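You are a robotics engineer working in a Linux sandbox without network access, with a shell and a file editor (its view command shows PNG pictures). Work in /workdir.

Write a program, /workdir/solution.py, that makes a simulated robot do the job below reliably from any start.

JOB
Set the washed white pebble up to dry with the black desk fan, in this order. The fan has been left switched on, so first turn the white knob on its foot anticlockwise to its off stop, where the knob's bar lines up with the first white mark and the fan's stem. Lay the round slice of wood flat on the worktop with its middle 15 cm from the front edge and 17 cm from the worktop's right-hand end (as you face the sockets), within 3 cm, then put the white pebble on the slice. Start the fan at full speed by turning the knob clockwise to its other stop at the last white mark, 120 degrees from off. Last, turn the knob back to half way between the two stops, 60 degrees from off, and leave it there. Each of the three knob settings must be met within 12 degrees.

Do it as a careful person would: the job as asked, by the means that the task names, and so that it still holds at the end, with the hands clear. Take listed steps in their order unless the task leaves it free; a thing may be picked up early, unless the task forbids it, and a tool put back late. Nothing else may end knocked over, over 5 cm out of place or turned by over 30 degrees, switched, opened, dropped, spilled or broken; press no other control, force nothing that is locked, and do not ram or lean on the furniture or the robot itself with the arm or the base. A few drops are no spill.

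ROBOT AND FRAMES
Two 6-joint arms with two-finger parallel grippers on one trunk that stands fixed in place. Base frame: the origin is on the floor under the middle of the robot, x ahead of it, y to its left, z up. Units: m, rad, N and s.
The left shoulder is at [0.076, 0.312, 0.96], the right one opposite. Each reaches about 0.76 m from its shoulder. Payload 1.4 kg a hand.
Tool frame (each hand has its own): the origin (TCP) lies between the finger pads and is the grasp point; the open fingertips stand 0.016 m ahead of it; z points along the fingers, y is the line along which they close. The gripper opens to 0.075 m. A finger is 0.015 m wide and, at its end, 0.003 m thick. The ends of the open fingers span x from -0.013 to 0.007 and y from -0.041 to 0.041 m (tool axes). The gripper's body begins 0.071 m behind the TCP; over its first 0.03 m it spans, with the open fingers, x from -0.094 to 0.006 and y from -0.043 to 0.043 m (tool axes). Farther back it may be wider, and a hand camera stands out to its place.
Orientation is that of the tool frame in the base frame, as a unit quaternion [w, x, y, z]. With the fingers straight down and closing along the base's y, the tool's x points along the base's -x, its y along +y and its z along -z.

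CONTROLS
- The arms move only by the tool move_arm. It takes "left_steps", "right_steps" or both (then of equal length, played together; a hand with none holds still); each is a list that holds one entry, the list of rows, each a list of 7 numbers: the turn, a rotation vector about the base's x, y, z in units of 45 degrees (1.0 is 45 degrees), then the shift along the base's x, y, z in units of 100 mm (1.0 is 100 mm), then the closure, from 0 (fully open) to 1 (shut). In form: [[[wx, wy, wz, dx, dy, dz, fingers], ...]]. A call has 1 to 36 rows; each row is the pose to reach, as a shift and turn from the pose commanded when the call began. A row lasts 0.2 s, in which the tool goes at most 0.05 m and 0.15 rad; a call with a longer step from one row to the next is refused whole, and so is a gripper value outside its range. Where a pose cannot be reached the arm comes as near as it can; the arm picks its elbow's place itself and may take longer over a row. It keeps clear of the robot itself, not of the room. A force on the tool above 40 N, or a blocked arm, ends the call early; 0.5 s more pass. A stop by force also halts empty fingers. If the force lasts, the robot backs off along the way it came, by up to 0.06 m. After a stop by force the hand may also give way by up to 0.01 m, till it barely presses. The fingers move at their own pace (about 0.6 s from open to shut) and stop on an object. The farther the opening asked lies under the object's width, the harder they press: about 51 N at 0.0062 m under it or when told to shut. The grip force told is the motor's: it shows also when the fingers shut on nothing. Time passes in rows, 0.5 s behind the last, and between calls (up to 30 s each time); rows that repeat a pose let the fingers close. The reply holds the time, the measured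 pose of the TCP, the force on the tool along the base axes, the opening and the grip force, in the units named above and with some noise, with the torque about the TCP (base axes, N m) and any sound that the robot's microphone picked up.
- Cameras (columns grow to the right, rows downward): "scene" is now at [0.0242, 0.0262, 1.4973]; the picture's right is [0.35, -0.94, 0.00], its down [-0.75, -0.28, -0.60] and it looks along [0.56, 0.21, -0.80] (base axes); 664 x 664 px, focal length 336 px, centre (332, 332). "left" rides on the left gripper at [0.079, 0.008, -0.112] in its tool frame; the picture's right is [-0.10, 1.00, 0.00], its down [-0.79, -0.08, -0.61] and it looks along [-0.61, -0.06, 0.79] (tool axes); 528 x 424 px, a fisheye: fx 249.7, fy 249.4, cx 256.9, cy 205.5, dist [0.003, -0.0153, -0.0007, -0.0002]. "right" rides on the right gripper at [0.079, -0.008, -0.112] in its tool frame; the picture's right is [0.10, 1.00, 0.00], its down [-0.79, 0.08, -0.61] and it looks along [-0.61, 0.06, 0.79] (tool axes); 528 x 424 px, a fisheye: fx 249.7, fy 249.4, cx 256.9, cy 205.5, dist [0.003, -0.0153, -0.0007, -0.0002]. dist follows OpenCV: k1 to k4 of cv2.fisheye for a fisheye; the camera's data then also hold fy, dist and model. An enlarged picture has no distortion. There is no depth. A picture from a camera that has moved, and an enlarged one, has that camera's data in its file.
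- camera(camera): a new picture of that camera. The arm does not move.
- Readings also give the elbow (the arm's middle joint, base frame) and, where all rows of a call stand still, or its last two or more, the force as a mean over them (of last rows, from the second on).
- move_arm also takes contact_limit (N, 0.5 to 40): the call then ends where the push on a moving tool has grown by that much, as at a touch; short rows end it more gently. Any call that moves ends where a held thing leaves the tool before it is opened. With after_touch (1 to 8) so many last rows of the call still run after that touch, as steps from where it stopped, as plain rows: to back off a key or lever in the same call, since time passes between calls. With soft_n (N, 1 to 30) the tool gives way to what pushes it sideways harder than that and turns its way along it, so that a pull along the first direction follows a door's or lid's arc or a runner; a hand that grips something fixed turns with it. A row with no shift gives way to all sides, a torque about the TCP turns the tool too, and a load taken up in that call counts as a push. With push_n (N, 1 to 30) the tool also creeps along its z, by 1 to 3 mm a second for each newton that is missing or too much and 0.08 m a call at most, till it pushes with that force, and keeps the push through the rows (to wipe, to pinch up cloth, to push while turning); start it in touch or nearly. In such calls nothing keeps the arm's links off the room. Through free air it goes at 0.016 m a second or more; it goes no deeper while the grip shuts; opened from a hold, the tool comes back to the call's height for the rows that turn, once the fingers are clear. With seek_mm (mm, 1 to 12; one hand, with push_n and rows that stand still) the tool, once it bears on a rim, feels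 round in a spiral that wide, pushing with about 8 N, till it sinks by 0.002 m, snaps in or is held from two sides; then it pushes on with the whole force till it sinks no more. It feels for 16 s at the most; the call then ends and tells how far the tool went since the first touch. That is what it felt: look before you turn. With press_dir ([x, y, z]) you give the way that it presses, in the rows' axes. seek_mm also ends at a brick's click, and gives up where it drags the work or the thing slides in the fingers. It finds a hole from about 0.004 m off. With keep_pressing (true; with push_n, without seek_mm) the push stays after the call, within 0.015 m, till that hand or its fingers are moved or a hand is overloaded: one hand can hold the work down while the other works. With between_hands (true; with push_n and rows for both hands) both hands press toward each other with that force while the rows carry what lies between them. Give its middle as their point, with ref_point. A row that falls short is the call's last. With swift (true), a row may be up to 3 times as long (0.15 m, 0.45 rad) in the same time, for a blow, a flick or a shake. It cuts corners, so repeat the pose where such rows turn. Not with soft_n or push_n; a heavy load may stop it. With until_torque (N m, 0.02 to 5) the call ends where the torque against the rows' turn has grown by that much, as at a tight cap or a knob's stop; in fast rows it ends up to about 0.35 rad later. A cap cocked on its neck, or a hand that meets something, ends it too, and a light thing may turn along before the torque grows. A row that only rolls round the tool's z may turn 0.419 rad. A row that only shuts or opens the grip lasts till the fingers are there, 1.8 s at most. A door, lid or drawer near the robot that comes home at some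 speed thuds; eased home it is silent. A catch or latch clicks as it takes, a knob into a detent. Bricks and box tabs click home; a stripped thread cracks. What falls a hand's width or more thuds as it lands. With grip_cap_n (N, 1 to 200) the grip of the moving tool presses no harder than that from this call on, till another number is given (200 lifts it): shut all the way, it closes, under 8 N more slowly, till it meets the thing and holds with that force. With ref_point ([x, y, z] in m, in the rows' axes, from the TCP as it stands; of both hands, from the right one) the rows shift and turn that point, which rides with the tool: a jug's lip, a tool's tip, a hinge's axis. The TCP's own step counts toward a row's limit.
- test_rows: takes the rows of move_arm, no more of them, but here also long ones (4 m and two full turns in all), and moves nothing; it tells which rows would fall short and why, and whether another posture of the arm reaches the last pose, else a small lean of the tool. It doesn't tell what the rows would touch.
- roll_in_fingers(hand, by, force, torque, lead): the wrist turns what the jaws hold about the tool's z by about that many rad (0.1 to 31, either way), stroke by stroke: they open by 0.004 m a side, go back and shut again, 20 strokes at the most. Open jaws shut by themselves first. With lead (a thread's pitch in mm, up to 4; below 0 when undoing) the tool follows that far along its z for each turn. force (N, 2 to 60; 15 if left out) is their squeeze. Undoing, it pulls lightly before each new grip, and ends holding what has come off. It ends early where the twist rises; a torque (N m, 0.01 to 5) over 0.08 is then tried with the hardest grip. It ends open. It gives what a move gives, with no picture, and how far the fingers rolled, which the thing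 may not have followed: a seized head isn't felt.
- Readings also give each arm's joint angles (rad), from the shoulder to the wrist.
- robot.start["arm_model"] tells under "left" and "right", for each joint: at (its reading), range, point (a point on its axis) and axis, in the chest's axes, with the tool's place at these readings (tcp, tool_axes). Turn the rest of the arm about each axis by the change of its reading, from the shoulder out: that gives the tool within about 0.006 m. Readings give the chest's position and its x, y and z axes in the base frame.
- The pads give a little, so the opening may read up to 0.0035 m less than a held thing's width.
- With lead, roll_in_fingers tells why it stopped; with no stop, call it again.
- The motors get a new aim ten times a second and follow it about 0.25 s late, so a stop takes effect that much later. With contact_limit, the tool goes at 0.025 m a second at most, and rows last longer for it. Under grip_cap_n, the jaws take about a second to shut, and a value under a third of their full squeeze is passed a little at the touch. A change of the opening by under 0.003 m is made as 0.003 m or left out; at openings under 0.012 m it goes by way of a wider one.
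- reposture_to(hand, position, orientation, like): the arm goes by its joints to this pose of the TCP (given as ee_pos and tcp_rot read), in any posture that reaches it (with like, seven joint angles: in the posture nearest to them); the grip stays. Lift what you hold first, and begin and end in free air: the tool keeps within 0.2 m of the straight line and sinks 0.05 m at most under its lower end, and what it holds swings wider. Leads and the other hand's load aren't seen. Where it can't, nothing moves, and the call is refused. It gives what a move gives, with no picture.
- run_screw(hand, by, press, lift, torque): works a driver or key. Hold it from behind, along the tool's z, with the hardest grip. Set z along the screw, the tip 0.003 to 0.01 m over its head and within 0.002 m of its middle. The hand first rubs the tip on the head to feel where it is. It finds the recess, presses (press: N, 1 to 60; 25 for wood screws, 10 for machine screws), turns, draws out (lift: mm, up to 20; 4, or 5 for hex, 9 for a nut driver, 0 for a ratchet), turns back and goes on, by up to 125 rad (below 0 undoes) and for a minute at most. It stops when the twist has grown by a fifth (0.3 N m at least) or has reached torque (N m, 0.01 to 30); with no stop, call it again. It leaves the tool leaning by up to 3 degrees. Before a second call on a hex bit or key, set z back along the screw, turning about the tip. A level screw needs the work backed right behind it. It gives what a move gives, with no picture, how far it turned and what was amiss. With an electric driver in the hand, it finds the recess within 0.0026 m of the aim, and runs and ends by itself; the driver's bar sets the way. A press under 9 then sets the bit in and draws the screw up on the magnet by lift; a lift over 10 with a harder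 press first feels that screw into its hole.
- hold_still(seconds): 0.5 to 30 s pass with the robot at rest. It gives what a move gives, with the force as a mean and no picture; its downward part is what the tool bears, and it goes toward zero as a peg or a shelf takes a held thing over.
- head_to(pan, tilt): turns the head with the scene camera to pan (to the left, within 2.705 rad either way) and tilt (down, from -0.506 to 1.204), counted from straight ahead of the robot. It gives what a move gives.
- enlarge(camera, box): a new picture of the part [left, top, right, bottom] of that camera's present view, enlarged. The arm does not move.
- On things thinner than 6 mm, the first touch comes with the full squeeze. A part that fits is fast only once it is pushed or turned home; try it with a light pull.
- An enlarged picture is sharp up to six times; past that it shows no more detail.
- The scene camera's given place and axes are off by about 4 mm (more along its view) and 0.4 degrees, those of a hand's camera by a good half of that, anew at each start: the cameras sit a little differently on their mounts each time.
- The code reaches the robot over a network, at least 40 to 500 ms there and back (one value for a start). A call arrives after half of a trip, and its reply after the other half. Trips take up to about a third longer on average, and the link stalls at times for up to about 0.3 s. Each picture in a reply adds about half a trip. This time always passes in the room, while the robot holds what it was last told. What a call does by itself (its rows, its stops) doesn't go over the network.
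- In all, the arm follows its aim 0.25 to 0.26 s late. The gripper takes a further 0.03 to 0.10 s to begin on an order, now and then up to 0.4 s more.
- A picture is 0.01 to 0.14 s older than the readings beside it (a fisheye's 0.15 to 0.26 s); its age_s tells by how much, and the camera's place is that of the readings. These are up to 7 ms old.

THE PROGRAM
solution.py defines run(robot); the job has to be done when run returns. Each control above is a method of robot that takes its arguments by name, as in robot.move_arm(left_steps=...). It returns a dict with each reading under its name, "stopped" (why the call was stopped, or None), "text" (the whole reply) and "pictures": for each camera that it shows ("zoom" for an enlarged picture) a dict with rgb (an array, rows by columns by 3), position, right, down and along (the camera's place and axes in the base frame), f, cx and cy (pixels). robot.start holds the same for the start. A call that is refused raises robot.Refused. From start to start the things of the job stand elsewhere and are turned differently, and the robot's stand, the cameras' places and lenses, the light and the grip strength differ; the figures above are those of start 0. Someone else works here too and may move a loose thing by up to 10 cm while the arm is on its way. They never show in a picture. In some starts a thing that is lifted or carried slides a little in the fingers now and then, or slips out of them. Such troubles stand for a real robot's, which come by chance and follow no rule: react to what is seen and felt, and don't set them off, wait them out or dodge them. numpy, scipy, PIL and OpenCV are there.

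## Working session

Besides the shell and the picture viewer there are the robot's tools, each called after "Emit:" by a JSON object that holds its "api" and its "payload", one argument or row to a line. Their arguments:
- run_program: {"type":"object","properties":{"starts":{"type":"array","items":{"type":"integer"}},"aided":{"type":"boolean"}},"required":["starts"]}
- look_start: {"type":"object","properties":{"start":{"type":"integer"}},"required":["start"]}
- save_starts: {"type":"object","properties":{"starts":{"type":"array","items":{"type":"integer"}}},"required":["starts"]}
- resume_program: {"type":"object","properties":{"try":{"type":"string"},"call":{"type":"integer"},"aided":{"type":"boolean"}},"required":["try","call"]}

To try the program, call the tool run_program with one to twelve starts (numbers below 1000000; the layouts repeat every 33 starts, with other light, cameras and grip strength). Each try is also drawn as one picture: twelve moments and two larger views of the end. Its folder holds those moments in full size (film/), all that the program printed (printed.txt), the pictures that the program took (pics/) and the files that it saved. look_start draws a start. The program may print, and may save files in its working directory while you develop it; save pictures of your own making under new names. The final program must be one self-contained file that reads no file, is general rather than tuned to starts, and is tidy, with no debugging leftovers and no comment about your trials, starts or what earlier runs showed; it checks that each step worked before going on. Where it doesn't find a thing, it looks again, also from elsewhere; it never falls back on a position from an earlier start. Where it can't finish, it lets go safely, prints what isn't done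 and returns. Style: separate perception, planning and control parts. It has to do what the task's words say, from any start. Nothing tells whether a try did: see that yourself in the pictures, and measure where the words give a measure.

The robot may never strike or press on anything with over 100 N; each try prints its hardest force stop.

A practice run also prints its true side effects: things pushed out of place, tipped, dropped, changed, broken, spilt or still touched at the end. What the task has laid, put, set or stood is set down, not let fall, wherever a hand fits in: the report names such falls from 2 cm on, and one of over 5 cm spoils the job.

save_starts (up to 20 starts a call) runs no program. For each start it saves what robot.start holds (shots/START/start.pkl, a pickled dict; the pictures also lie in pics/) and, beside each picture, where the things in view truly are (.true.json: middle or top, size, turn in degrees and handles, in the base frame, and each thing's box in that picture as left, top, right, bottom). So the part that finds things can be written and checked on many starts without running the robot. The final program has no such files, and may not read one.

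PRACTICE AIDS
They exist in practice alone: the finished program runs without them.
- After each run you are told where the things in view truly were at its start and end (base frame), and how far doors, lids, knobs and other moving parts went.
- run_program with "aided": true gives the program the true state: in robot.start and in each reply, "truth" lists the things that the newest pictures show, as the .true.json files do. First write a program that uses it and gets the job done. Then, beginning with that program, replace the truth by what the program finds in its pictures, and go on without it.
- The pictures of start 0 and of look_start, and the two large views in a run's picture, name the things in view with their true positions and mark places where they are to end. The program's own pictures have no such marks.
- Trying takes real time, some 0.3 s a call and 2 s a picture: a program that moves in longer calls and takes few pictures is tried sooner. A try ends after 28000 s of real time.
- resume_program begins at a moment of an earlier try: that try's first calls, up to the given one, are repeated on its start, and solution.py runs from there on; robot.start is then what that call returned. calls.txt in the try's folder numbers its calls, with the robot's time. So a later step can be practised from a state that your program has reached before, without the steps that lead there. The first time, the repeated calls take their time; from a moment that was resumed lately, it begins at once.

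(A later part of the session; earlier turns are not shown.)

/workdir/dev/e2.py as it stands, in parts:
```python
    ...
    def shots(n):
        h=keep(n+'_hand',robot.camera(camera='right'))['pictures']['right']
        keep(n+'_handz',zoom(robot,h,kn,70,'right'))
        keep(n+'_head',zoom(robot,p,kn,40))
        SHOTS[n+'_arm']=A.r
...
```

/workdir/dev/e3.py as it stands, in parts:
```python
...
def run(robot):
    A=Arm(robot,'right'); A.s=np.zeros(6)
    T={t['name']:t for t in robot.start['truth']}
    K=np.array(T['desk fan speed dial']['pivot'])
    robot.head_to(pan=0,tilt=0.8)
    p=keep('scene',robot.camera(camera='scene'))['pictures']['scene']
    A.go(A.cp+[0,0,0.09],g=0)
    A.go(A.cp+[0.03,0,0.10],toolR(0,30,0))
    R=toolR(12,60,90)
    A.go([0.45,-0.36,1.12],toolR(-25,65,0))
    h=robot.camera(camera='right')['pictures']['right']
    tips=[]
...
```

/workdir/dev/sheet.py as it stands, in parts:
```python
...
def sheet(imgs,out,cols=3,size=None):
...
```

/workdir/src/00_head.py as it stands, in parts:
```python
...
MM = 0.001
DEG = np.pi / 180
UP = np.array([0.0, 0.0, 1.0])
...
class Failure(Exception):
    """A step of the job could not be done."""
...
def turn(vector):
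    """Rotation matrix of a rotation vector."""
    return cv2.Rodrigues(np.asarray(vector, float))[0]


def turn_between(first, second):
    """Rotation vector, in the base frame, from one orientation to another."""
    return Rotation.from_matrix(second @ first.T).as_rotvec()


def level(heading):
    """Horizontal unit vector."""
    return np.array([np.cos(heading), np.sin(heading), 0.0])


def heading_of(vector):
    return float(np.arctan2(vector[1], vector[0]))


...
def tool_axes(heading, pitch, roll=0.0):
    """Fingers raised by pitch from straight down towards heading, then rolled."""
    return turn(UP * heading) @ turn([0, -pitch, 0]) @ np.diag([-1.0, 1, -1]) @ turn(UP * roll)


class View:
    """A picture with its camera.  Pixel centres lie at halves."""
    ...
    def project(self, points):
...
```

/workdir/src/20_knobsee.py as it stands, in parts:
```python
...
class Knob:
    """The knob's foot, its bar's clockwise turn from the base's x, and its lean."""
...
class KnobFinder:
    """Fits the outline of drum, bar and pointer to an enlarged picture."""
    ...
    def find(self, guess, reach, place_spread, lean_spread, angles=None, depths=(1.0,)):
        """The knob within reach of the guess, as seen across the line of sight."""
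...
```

```bash
cd /workdir && grep -h -o "\[['\"].*" runs/00[3-9]*/printed.txt | grep -v "^\['\]" | sed 's/[0-9]\+\.[0-9]\+/N/g' | sort | uniq -c | sort -rn | cut -c1-600 | head -20; grep -h "LOOK\|PUSH\|BACK" runs/007_start0/printed.txt | cut -c1-220 | head -70
```

```text
     35 ['stops so far: 2']
     20 ["right joints allow a turn about the tool's z of: [N, -N]"]
      8 ['stops so far: 1']
      3 ["run"](Robot())
      3 ["refused"])
      2 ['heard: click', 'stops so far: 2']
      2 ["right joints allow a turn about the tool's z of: [N, N]"]
      1 ['stops so far: 2', 'stopped in row 2 (right hand): the arm was blocked (hand on something outside); the commanded pose is now the measured one']
      1 ['stops so far: 1', 'stopped in row 2 (right hand): the arm was blocked (hand on something outside); the commanded pose is now the measured one']
      1 ['stopped', 'text', 'taken', 'truth', 'pictures'])
      1 ['stopped', 'text', 'clock', 'left_ee_pos', 'left_tcp_rot', 'left_contact_force', 'left_torque', 'left_finger_gap', 'left_grip_force', 'left_joint angles', 'left_elbow', 'right_ee_pos', 'right_tcp_rot', 'right_contact_force', 'right_torque', 'right_finger_gap', 'right_grip_force', 'right_joint angles', 'right_elbow', 'chest position', 'chest axes', 'head pan, tilt', 'truth', 'pictures'])
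      1 ['right hand out of reach, approached as far as the arm can: row 5 (row 5: joint 4 at its end (1 is at the shoulder); short by N m and N rad)', "right joints allow a turn about the tool's z of: [N, -N]"]
      1 ['right hand out of reach, approached as far as the arm can: row 17 (row 17: joint 4 at its end (1 is at the shoulder); short by N m and N rad)', "right joints allow a turn about the tool's z of: [N, N]"]
      1 ['right hand out of reach, approached as far as the arm can: row 10 (row 10: joint 4 at its end (1 is at the shoulder); short by N m and N rad)']
      1 ['Refused', 'start']
  LOOK 1 [0.6632 0.0165 0.9426] [79.7  0.9  1.2] 0.84 tip [-55.7 -16.8  45.2] true [85.0] F [-5.1, -1.6, -0.3] cmd-pos [ 3.  0. -2.]
  LOOK 2 [0.6637 0.0157 0.9449] [80.9  0.7  0.7] 0.89 tip [ -8.7 -14.6  28.7] true [85.0] F [-1.7, -0.5, -1.6] cmd-pos [1. 0. 9.]
  LOOK 3 [0.6644 0.015  0.9437] [82.2  0.7  0.7] 0.9 tip [ -7.9 -15.1  41.5] true [85.0] F [-3.8, -1.9, 0.8] cmd-pos [  1.  -1. -11.]
  LOOK 4 [0.6645 0.0157 0.9443] [83.1  1.3  1.7] 0.94 tip [ -8.9 -15.4  17.6] true [84.9] F [0.6, -0.2, -2.6] cmd-pos [ 2.  1. 13.]
  PUSH -1
  LOOK 5 [0.6651 0.0142 0.9436] [83.8  0.7  1.5] 0.9 tip [ -0.3 -16.   28.9] true [84.9] F [-5.3, -2.0, -0.7] cmd-pos [ 2.  0. -7.]
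  LOOK 6 [0.6643 0.0144 0.9439] [79.9  0.5  0.5] 0.9 tip [  2.  -16.   26.9] true [83.4] F [-12.0, -5.0, 0.6] cmd-pos [ -0.  -1. -15.]
  LOOK 7 [0.6643 0.0151 0.9425] [79.8  0.6  1.7] 0.92 tip [  2.2 -15.5  27.8] true [80.8] F [-3.2, -2.3, 1.8] cmd-pos [ -6.  -3. -26.]
  LOOK 8 [0.6635 0.0151 0.9433] [78.4  0.3  0.6] 0.92 tip [  2.6 -16.1  27.4] true [81.5] F [-0.8, -0.9, 0.0] cmd-pos [ -8.  -4. -30.]
  LOOK 9 [0.6634 0.0156 0.9426] [78.3  0.2  0.7] 0.91 tip [  1.6 -14.7  27.2] true [81.6] F [-3.7, -2.4, 2.0] cmd-pos [-11.  -8. -41.]
  LOOK 10 [0.6642 0.0135 0.9424] [78.5  0.1  0.7] 0.9 tip [  2.  -15.9  27.3] true [81.5] F [0.8, 1.2, 3.2] cmd-pos [-15. -11. -49.]
  LOOK 11 [0.6644 0.0132 0.9413] [80.5  0.4  1.8] 0.92 tip [  1.7 -15.4  28.4] true [81.6] F [3.2, 2.8, 5.2] cmd-pos [-17. -12. -54.]
  LOOK 12 [0.6645 0.0131 0.9413] [80.5  0.3  1.8] 0.88 tip [  1.7 -15.6  27.5] true [81.5] F [-1.0, 0.7, 4.5] cmd-pos [-21. -14. -62.]
  LOOK 13 [0.6635 0.0136 0.9415] [79.   0.   0.8] 0.9 tip [  2.2 -16.   27.4] true [82.3] F [5.8, 3.1, 4.7] cmd-pos [-26. -16. -70.]
  LOOK 14 [0.6637 0.0147 0.9434] [83.9  0.3  1. ] 0.89 tip [  4.4 -13.9  35.1] true [87.4] F [-0.3, 0.6, 0.3] cmd-pos [-30. -20. -84.]
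  LOOK 15 [0.6645 0.0142 0.9425] [86.4  0.6  1.9] 0.9 tip [ -0.3 -16.   28.1] true [87.9] F [7.3, 3.2, 2.8] cmd-pos [ -37.  -25. -103.]
  LOOK 16 [0.6636 0.0147 0.9425] [83.5  0.4  0.9] 0.9 tip [  0.2 -16.9  27.5] true [88.2] F [-2.3, -1.6, 2.3] cmd-pos [ -38.  -25. -115.]
  LOOK 17 [0.6628 0.016  0.9422] [83.9  0.3  1.1] 0.89 tip [  0.5 -18.1  27.4] true [88.2] F [-3.8, -3.0, 2.9] cmd-pos [ -39.  -25. -120.]
  LOOK 18 [0.6623 0.0168 0.9421] [82.6  0.4  1. ] 0.9 tip [  1.5 -18.5  27.2] true [87.2] F [3.0, 1.2, 5.8] cmd-pos [ -43.  -23. -127.]
  LOOK 19 [0.6622 0.0171 0.942 ] [85.8  0.3  1.2] 0.91 tip [  0.3 -18.   27.2] true [90.8] F [-3.1, -2.6, 3.4] cmd-pos [ -44.  -23. -129.]
  LOOK 20 [0.6618 0.0173 0.9418] [84.6  0.2  1.1] 0.91 tip [  0.9 -18.   27.2] true [89.3] F [3.0, 1.3, 5.5] cmd-pos [ -50.  -24. -138.]
  LOOK 21 [0.6614 0.0172 0.941 ] [83.7  0.2  1.1] 0.91 tip [  1.3 -17.7  27.4] true [88.8] F [-3.4, -2.0, 4.3] cmd-pos [ -55.  -25. -144.]
  LOOK 22 [0.6613 0.0176 0.9415] [86.3  0.2  1.2] 0.91 tip [  0.6 -17.5  27. ] true [91.7] F [-4.5, -3.5, 4.6] cmd-pos [ -57.  -25. -146.]
  LOOK 23 [0.6627 0.0167 0.9437] [86.7  0.4  1. ] 0.91 tip [  2.9 -16.3  33. ] true [91.2] F [-0.3, -0.4, 0.4] cmd-pos [ -65.  -28. -163.]
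  LOOK 24 [0.6625 0.017  0.9436] [85.9  0.6  1. ] 0.93 tip [ -1.7 -15.9  27.6] true [91.5] F [6.3, 2.6, 1.1] cmd-pos [ -72.  -30. -174.]
  LOOK 25 [0.663  0.0158 0.9429] [86.1  0.4  1.1] 0.93 tip [ -2.1 -15.2  27.9] true [91.5] F [-2.1, -1.8, -0.5] cmd-pos [ -72.  -33. -186.]
  LOOK 26 [0.6639 0.014  0.943 ] [86.4  0.5  1.1] 0.93 tip [ -2.  -16.3  27.5] true [91.5] F [3.8, 1.9, 3.2] cmd-pos [ -72.  -34. -190.]
  BACK
  LOOK 27 [0.6631 0.0186 0.9444] [85.1  1.2  1.9] 0.92 tip [ -3.6 -20.2  13.7] true [86.9] F [0.1, -1.8, -0.4] cmd-pos [ -63.  -16. -142.]
  LOOK 28 [0.6644 0.0149 0.9444] [80.4  0.7  0.7] 0.86 tip [-14.5 -12.2  39.1] true [83.4] F [6.0, 3.0, -0.2] cmd-pos [ -61.  -28. -147.]
  LOOK 29 [0.6638 0.0156 0.9449] [77.7 -0.  -0. ] 0.98 tip [-11.9  12.5  33.2] true [83.4] F [-2.5, 0.0, -0.5] cmd-pos [ -60.  -27. -160.]
  LOOK 30 [0.6634 0.0164 0.9451] [77.3  0.  -0. ] 0.98 tip [-11.8  10.8  32.8] true [83.4] F [0.5, 0.4, -0.6] cmd-pos [ -61.  -28. -152.]
  LOOK 31 [0.671  0.0144 0.9369] [140.6   5.3   9. ] 0.94 tip [-20.7  14.6  30. ] true [83.4] F [2.2, 1.6, 2.7] cmd-pos [ -62.  -28. -164.]
  PUSH 1
  BACK
  LOOK 32 [0.6855 0.0052 0.9254] [41.1  9.6 19.7] 0.95 tip [-15.4  31.5  33.7] true [119.9] F [-1.3, 0.5, 2.0] cmd-pos [ -55.  -35. -167.]
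  LOOK 33 [0.6641 0.0153 0.9446] [59.7  0.9  1.1] 0.93 tip [ 14.5 -46.3  14.4] true [60.3] F [9.2, 3.9, 0.7] cmd-pos [ -63.  -29. -152.]
  LOOK 34 [0.6647 0.0146 0.9448] [58.9  1.1  1.1] 0.9 tip [ -2.3 -18.2  36.1] true [60.1] F [5.5, 3.4, 0.0] cmd-pos [ -63.  -30. -148.]
  LOOK 35 [0.6636 0.0169 0.9446] [58.8  0.9  0.9] 0.9 tip [ -5.5 -23.9  23. ] true [60.1] F [1.3, 0.2, 1.2] cmd-pos [ -63.  -27. -149.]
  LOOK 36 [0.6644 0.0161 0.9435] [59.   1.2  1.2] 0.92 tip [ -3.3 -18.4  19. ] true [60.1] F [-6.7, -3.1, -0.8] cmd-pos [ -60.  -26. -159.]
  PUSH -1
  BACK
  LOOK 37 [0.665  0.0149 0.9441] [59.   1.1  1.4] 0.92 tip [ -4.2 -19.4  16.7] true [60.0] F [-1.8, -1.6, -2.7] cmd-pos [ -61.  -29. -151.]
  LOOK 38 [0.6637 0.0156 0.945 ] [58.6  1.2  1. ] 0.9 tip [ -2.4 -19.5  34.4] true [60.0] F [8.2, 4.4, 0.4] cmd-pos [ -63.  -27. -146.]
```

```bash
cd /workdir && python -c "
import pickle
S=pickle.load(open('runs/007_start0/shots.pkl','rb'))
print(list(S))
print(S['k3']['arm']['text'])
print({k:v for k,v in S['k3']['arm'].items() if k not in('text','truth')})
s=pickle.load(open('shots/0/start.pkl','rb'))
print(s['arm_model']['right'])
from dev.sheet import sheet
sheet([(n,list(S[n]['pictures'].values())[0]['rgb']) for n in ['k1','k4','k8','end']],'view/a.jpg',cols=2,size=528)
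"
```

```text
['scene', 'tip-1', 'tip1', 'tip0', 'k1', 'k2', 'k3', 'k4', 'k5', 'k6', 'k7', 'k8', 'k9', 'k10', 'k11', 'k12', 'k13', 'k14', 'k15', 'k16', 'k17', 'k18', 'k19', 'k20', 'k21', 'k22', 'k23', 'k24', 'k25', 'k26', 'k27', 'k28', 'k29', 'k30', 'k31', 'k32', 'k33', 'k34', 'k35', 'k36', 'k37', 'k38', 'end']
clock: 31.2
left_ee_pos: [0.2378, 0.4614, 1.0341]
left_tcp_rot: [0.004, -0.002, 1.0, 0.0]
left_contact_force: [0.2, -1.2, 0.1]
left_torque: [0.02, -0.03, 0.02]
left_finger_gap: 0.075
left_grip_force: 0.1
left_joint angles: [-0.632, 0.024, 0.0, 1.585, 1.529, 1.567, -0.627]
left_elbow: [0.081, 0.3159, 1.2238]
right_ee_pos: [0.6449, -0.0029, 0.9932]
right_tcp_rot: [0.316, 0.544, 0.67, 0.394]
right_contact_force: [-3.8, -1.9, 0.8]
right_torque: [-0.05, 0.04, 0.0]
right_finger_gap: 0.0
right_grip_force: 39.1
right_joint angles: [0.459, 0.714, 0.0, 1.29, 0.091, 1.785, 1.698]
right_elbow: [0.233, -0.214, 1.1601]
right joints allow a turn about the tool's z of: [0.349, -3.84]
chest position: [0.0001, 0.0, 0.9602]
chest axes: [[1.0, 0.0, 0.0], [0.0, 1.0, 0.0], [0.0, 0.0, 1.0]]
head pan, tilt: [0.0, 0.798]
{'stopped': None, 'clock': 31.2, 'left_ee_pos': [0.2378, 0.4614, 1.0341], 'left_tcp_rot': [0.004, -0.002, 1.0, 0.0], 'left_contact_force': [0.2, -1.2, 0.1], 'left_torque': [0.02, -0.03, 0.02], 'left_finger_gap': 0.075, 'left_grip_force': 0.1, 'left_joint angles': [-0.632, 0.024, 0.0, 1.585, 1.529, 1.567, -0.627], 'left_elbow': [0.081, 0.3159, 1.2238], 'right_ee_pos': [0.6449, -0.0029, 0.9932], 'right_tcp_rot': [0.316, 0.544, 0.67, 0.394], 'right_contact_force': [-3.8, -1.9, 0.8], 'right_torque': [-0.05, 0.04, 0.0], 'right_finger_gap': 0.0, 'right_grip_force': 39.1, 'right_joint angles': [0.459, 0.714, 0.0, 1.29, 0.091, 1.785, 1.698], 'right_elbow': [0.233, -0.214, 1.1601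], "right joints allow a turn about the tool's z of": [0.349, -3.84], 'chest position': [0.0001, 0.0, 0.9602], 'chest axes': [[1.0, 0.0, 0.0], [0.0, 1.0, 0.0], [0.0, 0.0, 1.0]], 'head pan, tilt': [0.0, 0.798], 'pictures': {}}
{'at': [0.00471, 0.4681, 0.0, 1.62909, 1.0451, 1.56032, -0.00332], 'range': [[-2.58309, 3.01942], [-1.53589, 2.05949], [0.0, 0.0], [0.03491, 3.05433], [-1.53589, 1.53589], [0.03491, 3.10669], [-2.05949, 2.05949]], 'point': [[0.06, -0.3, -0.0409], [0.08, -0.2999, 0.0], [0.08, -0.2999, 0.0], [0.1991, -0.2993, 0.2356], [0.4411, -0.2982, 0.1644], [0.4806, -0.298, 0.0904], [0.441, -0.2978, 0.0551]], 'axis': [[0.0, 0.0, 1.0], [-0.0047, 1.0, 0.0], [0.0, 0.0, 0.0], [-0.0047, 1.0, 0.0], [-0.0047, 1.0, 0.0], [-1.0, -0.0047, 0.0006], [-0.0007, 0.0104, -0.9999]], 'slides': [False, False, False, False, False, False, False], 'tcp': [0.3969, -0.2968, -0.0759], 'tool_axes': [[-1.0, -0.008, 0.0006], [-0.008, 0.9999, 0.0104], [-0.0007, 0.0104, -0.9999]]}
```

View /workdir/view/a.jpg

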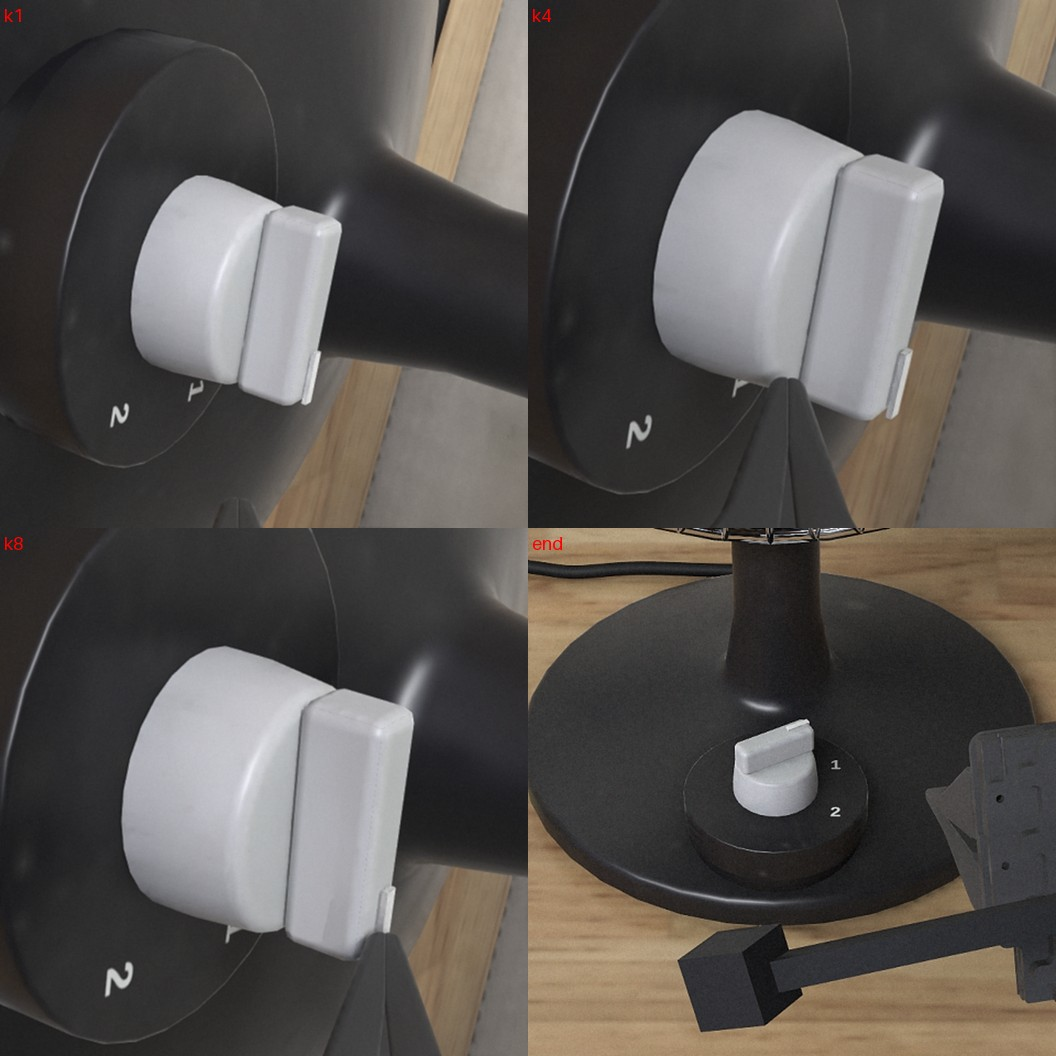

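```bash
cd /workdir && cat > src/40_chain.py <<'EOF'
# ------------------------------------------------------------------ planning

class Chain:
    """An arm's joints, from the robot's own model."""

    def __init__(self, start, side):
        model = start["arm_model"][side]
        chest = np.array(start["chest position"])
        self.used = np.linalg.norm(model["axis"], axis=1) > 0.5
        self.at, self.limits, points, axes = (np.array(model[k])[self.used] for k in ("at", "range", "point", "axis"))
        self.points = points + chest
        self.axes = axes / np.linalg.norm(axes, axis=1, keepdims=True)
        self.tcp = model["tcp"] + chest
        self.tool = Rotation.from_matrix(np.transpose(model["tool_axes"])).as_matrix()
        self.limits[2, 0] = 0.25

    def forward(self, joints):
        """The tool's position and axes, and the Jacobian."""
        rotation, shift, points, axes = np.eye(3), np.zeros(3), [], []
        for point, axis, angle in zip(self.points, self.axes, joints - self.at):
            points.append(rotation @ point + shift)
            axes.append(rotation @ axis)
            step = turn(axis * angle)
            rotation, shift = rotation @ step, shift + rotation @ (point - step @ point)
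        position = rotation @ self.tcp + shift
        return position, rotation @ self.tool, np.vstack([np.cross(axes, position - points).T, np.transpose(axes)])

    def solve(self, position, axes, joints, margin=0.0):
        """Joint angles for a pose, near the given ones, or None."""
        low, high = self.limits[:, 0] + margin, self.limits[:, 1] - margin
        weights = np.array([1, 1, 1, 0.2, 0.2, 0.2])
        for _ in range(60):
            at, tool, jacobian = self.forward(joints)
            error = weights * np.r_[position - at, cv2.Rodrigues(axes @ tool.T)[0].ravel()]
            if np.linalg.norm(error) < 2e-5:
                return joints
            jacobian = weights[:, None] * jacobian
            step = jacobian.T @ np.linalg.solve(jacobian @ jacobian.T + 1e-5 * np.eye(6), error)
            joints = np.clip(joints + step * min(1, 0.3 / np.abs(step).max()), low, high)
        return None

    def heading_to(self, point):
        """The heading of the plane in which the arm reaches for a point."""
        return heading_of(point - self.points[0])


def between(start, end, step, swing=0.12):
    """Poses at even steps along the straight way from one pose to another."""
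    shift, spin = end[0] - start[0], turn_between(start[1], end[1])
    count = int(np.ceil(max(np.linalg.norm(shift) / step, np.linalg.norm(spin) / swing, 1)))
    return [(start[0] + shift * k / count, turn(spin * k / count) @ start[1]) for k in range(1, count + 1)]


EOF
cat > src/50_arm.py <<'EOF'
# ------------------------------------------------------------------- control

class Arm:
    """One arm.  Its soft joints trail the aim, so both poses are kept."""

    WIGGLE = np.array([4, 18, -12, 13, 8, 8]) * 0.001
    FADING = (1, 1, -0.85, -0.85, 0.7, 0.7, -0.55, -0.55, 0.4, 0.4, 0)

    def __init__(self, robot, side):
        self.robot, self.side = robot, side
        self.chain = Chain(robot.start, side)
        self.read(robot.start)
        self.aim = (self.position, self.axes)
        self.closure = 0.0
        self.tip_error = np.zeros(3)

    def read(self, reply):
        w, x, y, z = reply[f"{self.side}_tcp_rot"]
        self.position = np.array(reply[f"{self.side}_ee_pos"])
        self.axes = Rotation.from_quat([x, y, z, w]).as_matrix()
        self.joints = np.array(reply[f"{self.side}_joint angles"])[self.chain.used]
        self.force = np.array(reply[f"{self.side}_contact_force"])
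        self.gap = reply[f"{self.side}_finger_gap"]

    def play(self, poses, closure=None, **options):
        """Runs through poses; tells whether it got to the last."""
        self.closure = self.closure if closure is None else closure
        for first in range(0, len(poses), 36):
            part = poses[first:first + 36]
            rows = [[*turn_between(self.aim[1], axes) / (45 * DEG), *(position - self.aim[0]) * 10, self.closure]
                    for position, axes in part]
            reply = self.robot.move_arm(**{f"{self.side}_steps": [np.array(rows).tolist()]}, **options)
            self.read(reply)
            if reply["stopped"] or "out of reach" in reply["text"]:
                self.aim = (self.position, self.axes)
                return False
            self.aim = part[-1]
        return True

    def move(self, position, axes=None, closure=None, step=0.03, **options):
        end = (np.asarray(position, float), self.aim[1] if axes is None else axes)
        return self.play(between(self.aim, end, step) + [end], closure, **options)

    def shift(self, by, **options):
        return self.move(self.aim[0] + by, **options)

    def grip(self, closure, **options):
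        self.play([self.aim] * 5, closure, **options)

    def settle(self, position, axes, tolerance=2 * MM, step=0.02):
        """Goes to a pose and shakes the friction out of the joints."""
        target = position
        for _ in range(3):
            joints = self.chain.solve(target, axes, self.joints)
            if joints is None:
                raise Failure("a place is out of the arm's reach")
            wiggle = [self.chain.forward(joints + self.WIGGLE * size)[:2] for size in self.FADING]
            self.play(between(self.aim, (target, axes), step) + wiggle)
            error = position - self.position
            if np.linalg.norm(error) < tolerance:
                break
            target = target + np.clip(0.7 * error, -6 * MM, 6 * MM)


EOF
cat > dev/e5.py <<'EOF'
import pickle
np.set_printoptions(precision=1,suppress=True,linewidth=200)
SH={}
def keep(n,p): SH[n]=p; pickle.dump(SH,open('shots.pkl','wb'))
def zoom(robot,view,X,h,cam):
    u,v=view.project(X); W,H=view.size; hy=h*H/W
    u=np.clip(u,h,W-h); v=np.clip(v,hy,H-hy)
    return robot.enlarge(camera=cam,box=[int(u-h),int(v-hy),int(u+h),int(v+hy)])
def run(robot):
    A=Arm(robot,'right')
    T={t['name']:t for t in robot.start['truth']}
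    K=np.array(T['desk fan speed dial']['pivot'])
    robot.head_to(pan=0,tilt=0.8)
    sv=View(robot.camera(camera='scene')['pictures']['scene'])
    A.shift([0,0,0.09],closure=1)
    A.move(A.aim[0]+[0.03,0,0.10],tool_axes(0,30*DEG))
    hd=A.chain.heading_to(K)-6*DEG
    R=tool_axes(hd,60*DEG,90*DEG); f=level(hd); l=level(hd+90*DEG)
    A.move(K-f*0.16+UP*0.10,R)
    tip=R@np.array([-1,0,16])*MM
    A.settle(K-f*0.045+UP*0.02-tip,R)
    hv=View(robot.camera(camera='right')['pictures']['right'])
    cam=(A.axes.T@(hv.position-A.position),A.axes.T@hv.axes)
    knob=Knob(K,85*DEG,np.zeros(2)); N=[0]
    def look(tag,first=False,head=False):
        nonlocal knob
        hv.position=A.position+A.axes@cam[0]; hv.axes=A.axes@cam[1]
        r=zoom(robot,hv,knob.foot+UP*0.012,50,'right'); p=r['pictures']['zoom']; N[0]+=1; keep(f'{N[0]}{tag}',p)
        v=View(p); hid=v.project(A.position+(np.array([(9,-45,-70),(9,-24,-38),(7,-8,-4),(6.5,-4,17.5),(6.5,4,17.5),(7,8,-4),(9,24,-38),(9,45,-70)])*MM+[1.3*MM,-1.2*MM,-1.6*MM])@A.axes.T)
        if first: knob=KnobFinder(v,hid).find(knob,15*MM,[10*MM]*3,4*DEG,depths=(.94,1,1.06))
        else: knob=KnobFinder(v,hid).find(knob,4*MM,[1*MM,2*MM,1.5*MM],.5*DEG)
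        t=A.position+A.axes@np.array([-1,0,16])*MM-knob.foot; d=A.aim[0]-A.position
        print(N[0],tag,'true',[x['now'] for x in r['truth'] if 'dial' in x['name']],'seen %.0f %.2f'%(knob.angle/DEG,knob.support),'foot',(knob.foot-K)/MM,'tip',np.array([t@f,t@l,t[2]])/MM,'lag',np.array([d@f,d@l,d[2]])/MM,'F',np.array([A.force@f,A.force@l,A.force[2]]))
        if head: keep(f'{N[0]}head',zoom(robot,sv,K,30,'scene')['pictures']['zoom'])
    look('first',True,True)
    for sense,press in ((-1,10),(-1,10),(-1,10),(1,6),(1,14)):
        A.settle(knob.foot-f*0.024-sense*l*4*MM+UP*0.008-tip,R); look('ready')
        A.shift(f*(8+press)*MM,step=0.005); look('pressed')
        for i in range(4):
            A.shift(sense*l*5*MM,step=0.002); look('roll',head=i==3)
        A.move(A.position-f*0.012,step=0.006)
    look('end')
    A.shift(-f*0.1+UP*0.03)
EOF
cat src/00_head.py src/20_knobsee.py src/40_chain.py src/50_arm.py dev/e5.py > solution.py; python -c "import solution"
```

```text
(no output)
```

Emit:
{"api": "run_program", "payload": {
  "starts": [0],
  "aided": true
}}

```text
start 0: the program ran to its end; ended at 142 s after 87 calls; force stops 0; side effects: none; picture: runs/010_start0/film.png
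truly, at the start (base frame, m): desk fan speed dial middle [0.663, 0.02, 0.957], turned to 85.0 degrees (shut 0.0, open 120.0); wood plaque middle [0.418, 0.189, 0.916], turned 130.0 degrees; spot before the fan top [0.448, 0.02, 0.91], turned 0.0 degrees; white quartz pebble middle [0.564, 0.219, 0.926], turned 96.0 degrees; measuring jug middle [0.478, 0.46, 0.982], turned -90.0 degrees; kettle switch middle [0.621, 0.423, 0.948], turned to 0.0 degrees (shut 0.0, open 14.0)
truly, at the end (base frame, m): desk fan speed dial middle [0.663, 0.021, 0.957], turned to 120.0 degrees (shut 0.0, open 120.0); wood plaque middle [0.418, 0.189, 0.916], turned 130.0 degrees; spot before the fan top [0.448, 0.02, 0.91], turned 0.0 degrees; white quartz pebble middle [0.564, 0.219, 0.926], turned 96.0 degrees; desk fan middle [0.734, 0.02, 1.109], turned -90.0 degrees; desk fan vanes middle [0.692, 0.021, 1.175], turned to 285169.6 degrees (shut 0.0, open 180.0); measuring jug middle [0.478, 0.46, 0.982], turned -90.0 degrees; desk fan cord middle [0.868, 0.147, 0.934]; kettle switch middle [0.621, 0.423, 0.948], turned to 0.0 degrees (shut 0.0, open 14.0); desk fan plug middle [0.906, 0.205, 1.05], turned -90.0 degrees
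truly, parts that move: desk fan speed dial turns from 0 (shut) to 120 (open) degrees: 85 at the start, 74 to 120 on the way, 120 at the end; kettle switch turns from 0 (shut) to 14 (open) degrees: 0 at the start, 0 to 0 on the way, 0 at the end; desk fan vanes turns from 0 (shut) to 180 (open) degrees: 55.8 at the start, 55.8 to 285170 on the way, 285170 at the end; fan socket switch turns from -7 (shut) to 7 (open) degrees: 7 at the start, 7 to 7 on the way, 7 at the end; kettle socket switch turns from -7 (shut) to 7 (open) degrees: 7 at the start, 7 to 7 on the way, 7 at the end
seen 75 0.90 foot [ 2.7 -6.8 -2.4] tip [-13.4   1.6  15.7] lag [  7.3 -12.3  -7.7] F [-9.1  2.3  2.6]
13 roll true [76.5] seen 73 0.92 foot [ 2.6 -7.  -2.1] tip [-13.2   1.   15.6] lag [  7.3 -16.3  -7.9] F [-7.7  1.2  2.2]
14 ready true [74.0] seen 70 0.84 foot [ 1.7 -4.  -2.3] tip [-23.7   0.3   9. ] lag [-0.7  1.8  0.4] F [-4.3  0.1 -0.1]
15 pressed true [81.1] seen 78 0.92 foot [ 2.1 -4.8 -2.5] tip [-13.3   3.1  15.5] lag [ 6.8  0.1 -6.1] F [-12.8  -0.9   1.3]
16 roll true [80.8] seen 78 0.93 foot [ 2.5 -5.7 -2.4] tip [-13.3   3.1  15.6] lag [ 6.7 -3.8 -6.3] F [-6.9 -0.2  2.4]
17 roll true [79.9] seen 77 0.93 foot [ 2.6 -6.1 -2.4] tip [-13.4   2.8  15.8] lag [ 6.9 -8.  -6.5] F [-8.   0.7  2.5]
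18 roll true [79.1] seen 76 0.92 foot [ 2.9 -6.6 -2.2] tip [-13.5   2.7  15.6] lag [  6.9 -12.2  -6.5] F [-9.7  0.5  2.2]
19 roll true [76.9] seen 74 0.92 foot [ 3.  -7.  -2.3] tip [-13.5   1.9  15.9] lag [  7.  -15.7  -6.7] F [-8.3  1.5  1.8]
20 ready true [74.4] seen 70 0.81 foot [ 2.  -4.9 -1.8] tip [-23.   -7.1   8.8] lag [-0.8  0.2  1.7] F [ 1.   0.  -0.9]
21 pressed true [74.6] seen 68 0.88 foot [ 0.8 -5.  -1.5] tip [-9.9 -7.  17. ] lag [ 1.4 -0.3 -6.6] F [-5.7 -0.1 -1.3]
22 roll true [74.8] seen 72 0.81 foot [ 0.7 -2.9 -1.9] tip [-9.  -6.3 17.6] lag [-0.1  2.  -6.8] F [-4.7 -0.8 -0.3]
23 roll true [75.3] seen 72 0.89 foot [ 0.4 -2.7 -2.3] tip [-9.  -0.4 17.9] lag [ 0.1  1.  -6.7] F [-5.7 -0.1  0.3]
24 roll true [75.6] seen 72 0.95 foot [ 0.4 -2.9 -2.2] tip [-9.3  4.7 17.7] lag [ 0.4  1.  -6.6] F [-4.5 -0.2  0.7]
25 roll true [75.7] seen 72 0.96 foot [ 0.7 -2.8 -2.3] tip [-10.    8.6  18.1] lag [ 0.8  2.1 -6.9] F [-3.8 -1.1 -1.8]
26 ready true [74.9] seen 70 0.82 foot [ 1.4 -4.7 -1.9] tip [-23.6  -1.    6.3] lag [-0.4 -0.9  1.2] F [-1.5  0.7 -1.4]
27 pressed true [81.1] seen 78 0.92 foot [ 2.3 -5.3 -2.4] tip [-12.4   1.6  16.1] lag [ 9.6 -2.4 -8.5] F [-12.5  -0.8   4.4]
28 roll true [81.1] seen 78 0.91 foot [ 1.5 -2.7 -2.5] tip [-13.2   1.7  16.1] lag [10.2 -0.3 -8.4] F [-13.   -1.1   4.3]
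29 roll true [81.5] seen 78 0.92 foot [ 1.2 -2.1 -2.4] tip [-13.1   2.   15.9] lag [10.1  3.8 -8.3] F [-13.8  -2.3   4.5]
30 roll true [82.7] seen 79 0.90 foot [ 1.  -1.2 -2.7] tip [-12.8   1.8  16.4] lag [ 9.6  7.8 -8.4] F [-14.9  -2.4   5.1]
31 roll true [120.0] seen 116 0.93 foot [ 1.6 -3.3 -2.2] tip [-6.7 17.7 15.8] lag [ 4.  -0.8 -7.9] F [-6.9 -0.3  2.2]
32 end true [120.0] seen 120 0.89 foot [ 2.  -2.6 -1.7] tip [-19.9  17.    6.6] lag [0.5 0.2 8.5] F [7.  0.7 0.2]
```

```bash
cd /workdir && head -13 runs/010_start0/printed.txt; python -c "
import pickle
S=pickle.load(open('runs/010_start0/shots.pkl','rb'))
print(list(S))
from dev.sheet import sheet
sheet([(n,S[n]['rgb']) for n in ['2ready','3pressed','7roll','14ready','15pressed','30roll','1head','7head','31head']],'view/a.jpg',cols=3,size=480)
"
```

```text
1 first true [85.0] seen 77 0.87 foot [ 0.  -3.8 -2.3] tip [-42.9   3.4  24.1] lag [-0.1  0.7 -0.1] F [-1.2 -0.1  0.4]
2 ready true [85.0] seen 76 0.92 foot [ 0.3 -3.9 -1.5] tip [-23.9   4.7   6.8] lag [0.4 0.1 2.3] F [ 1.4  0.6 -0.3]
3 pressed true [87.9] seen 83 0.94 foot [ 1.6 -4.6 -2.5] tip [-12.    6.4  16.9] lag [ 5.6 -0.6 -6.9] F [-16.8  -0.8   1.4]
4 roll true [99.5] seen 94 0.93 foot [ 2.1 -6.  -2.2] tip [-11.7   9.5  17.2] lag [ 5.4 -6.9 -7.5] F [-8.6  0.1  1.1]
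5 roll true [99.4] seen 93 0.93 foot [ 2.2 -6.6 -2. ] tip [-11.2   9.7  17. ] lag [  4.9 -11.4  -7.5] F [-5.7  0.3  1.6]
6 roll true [94.8] seen 89 0.96 foot [ 2.6 -7.1 -2.1] tip [-12.2   8.9  17.3] lag [  5.8 -14.8  -7.7] F [-5.8  1.3  1.5]
7 roll true [87.2] seen 83 0.97 foot [ 2.9 -7.1 -2.2] tip [-12.4   6.8  17.3] lag [  5.8 -17.4  -7.6] F [-5.5  1.4  2.1]
8 ready true [75.9] seen 72 0.84 foot [ 1.5 -3.7 -2.3] tip [-23.5   0.5   8. ] lag [-0.5 -0.1  0.1] F [ 2.6 -0.3  0.3]
9 pressed true [81.6] seen 78 0.92 foot [ 1.8 -4.1 -2.6] tip [-13.6   2.5  15.6] lag [ 7.4 -1.6 -7.3] F [-12.3  -1.5   2.3]
10 roll true [81.1] seen 78 0.91 foot [ 2.3 -5.8 -2.3] tip [-13.3   2.   15.5] lag [ 7.2 -4.2 -7.6] F [-11.1   0.2   2.9]
11 roll true [79.8] seen 76 0.91 foot [ 2.7 -6.2 -2.4] tip [-13.5   1.9  15.8] lag [ 7.2 -8.4 -7.7] F [-11.    1.    1.7]
12 roll true [78.4] seen 75 0.90 foot [ 2.7 -6.8 -2.4] tip [-13.4   1.6  15.7] lag [  7.3 -12.3  -7.7] F [-9.1  2.3  2.6]
13 roll true [76.5] seen 73 0.92 foot [ 2.6 -7.  -2.1] tip [-13.2   1.   15.6] lag [  7.3 -16.3  -7.9] F [-7.7  1.2  2.2]
['1first', '1head', '2ready', '3pressed', '4roll', '5roll', '6roll', '7roll', '7head', '8ready', '9pressed', '10roll', '11roll', '12roll', '13roll', '13head', '14ready', '15pressed', '16roll', '17roll', '18roll', '19roll', '19head', '20ready', '21pressed', '22roll', '23roll', '24roll', '25roll', '25head', '26ready', '27pressed', '28roll', '29roll', '30roll', '31roll', '31head', '32end']
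```

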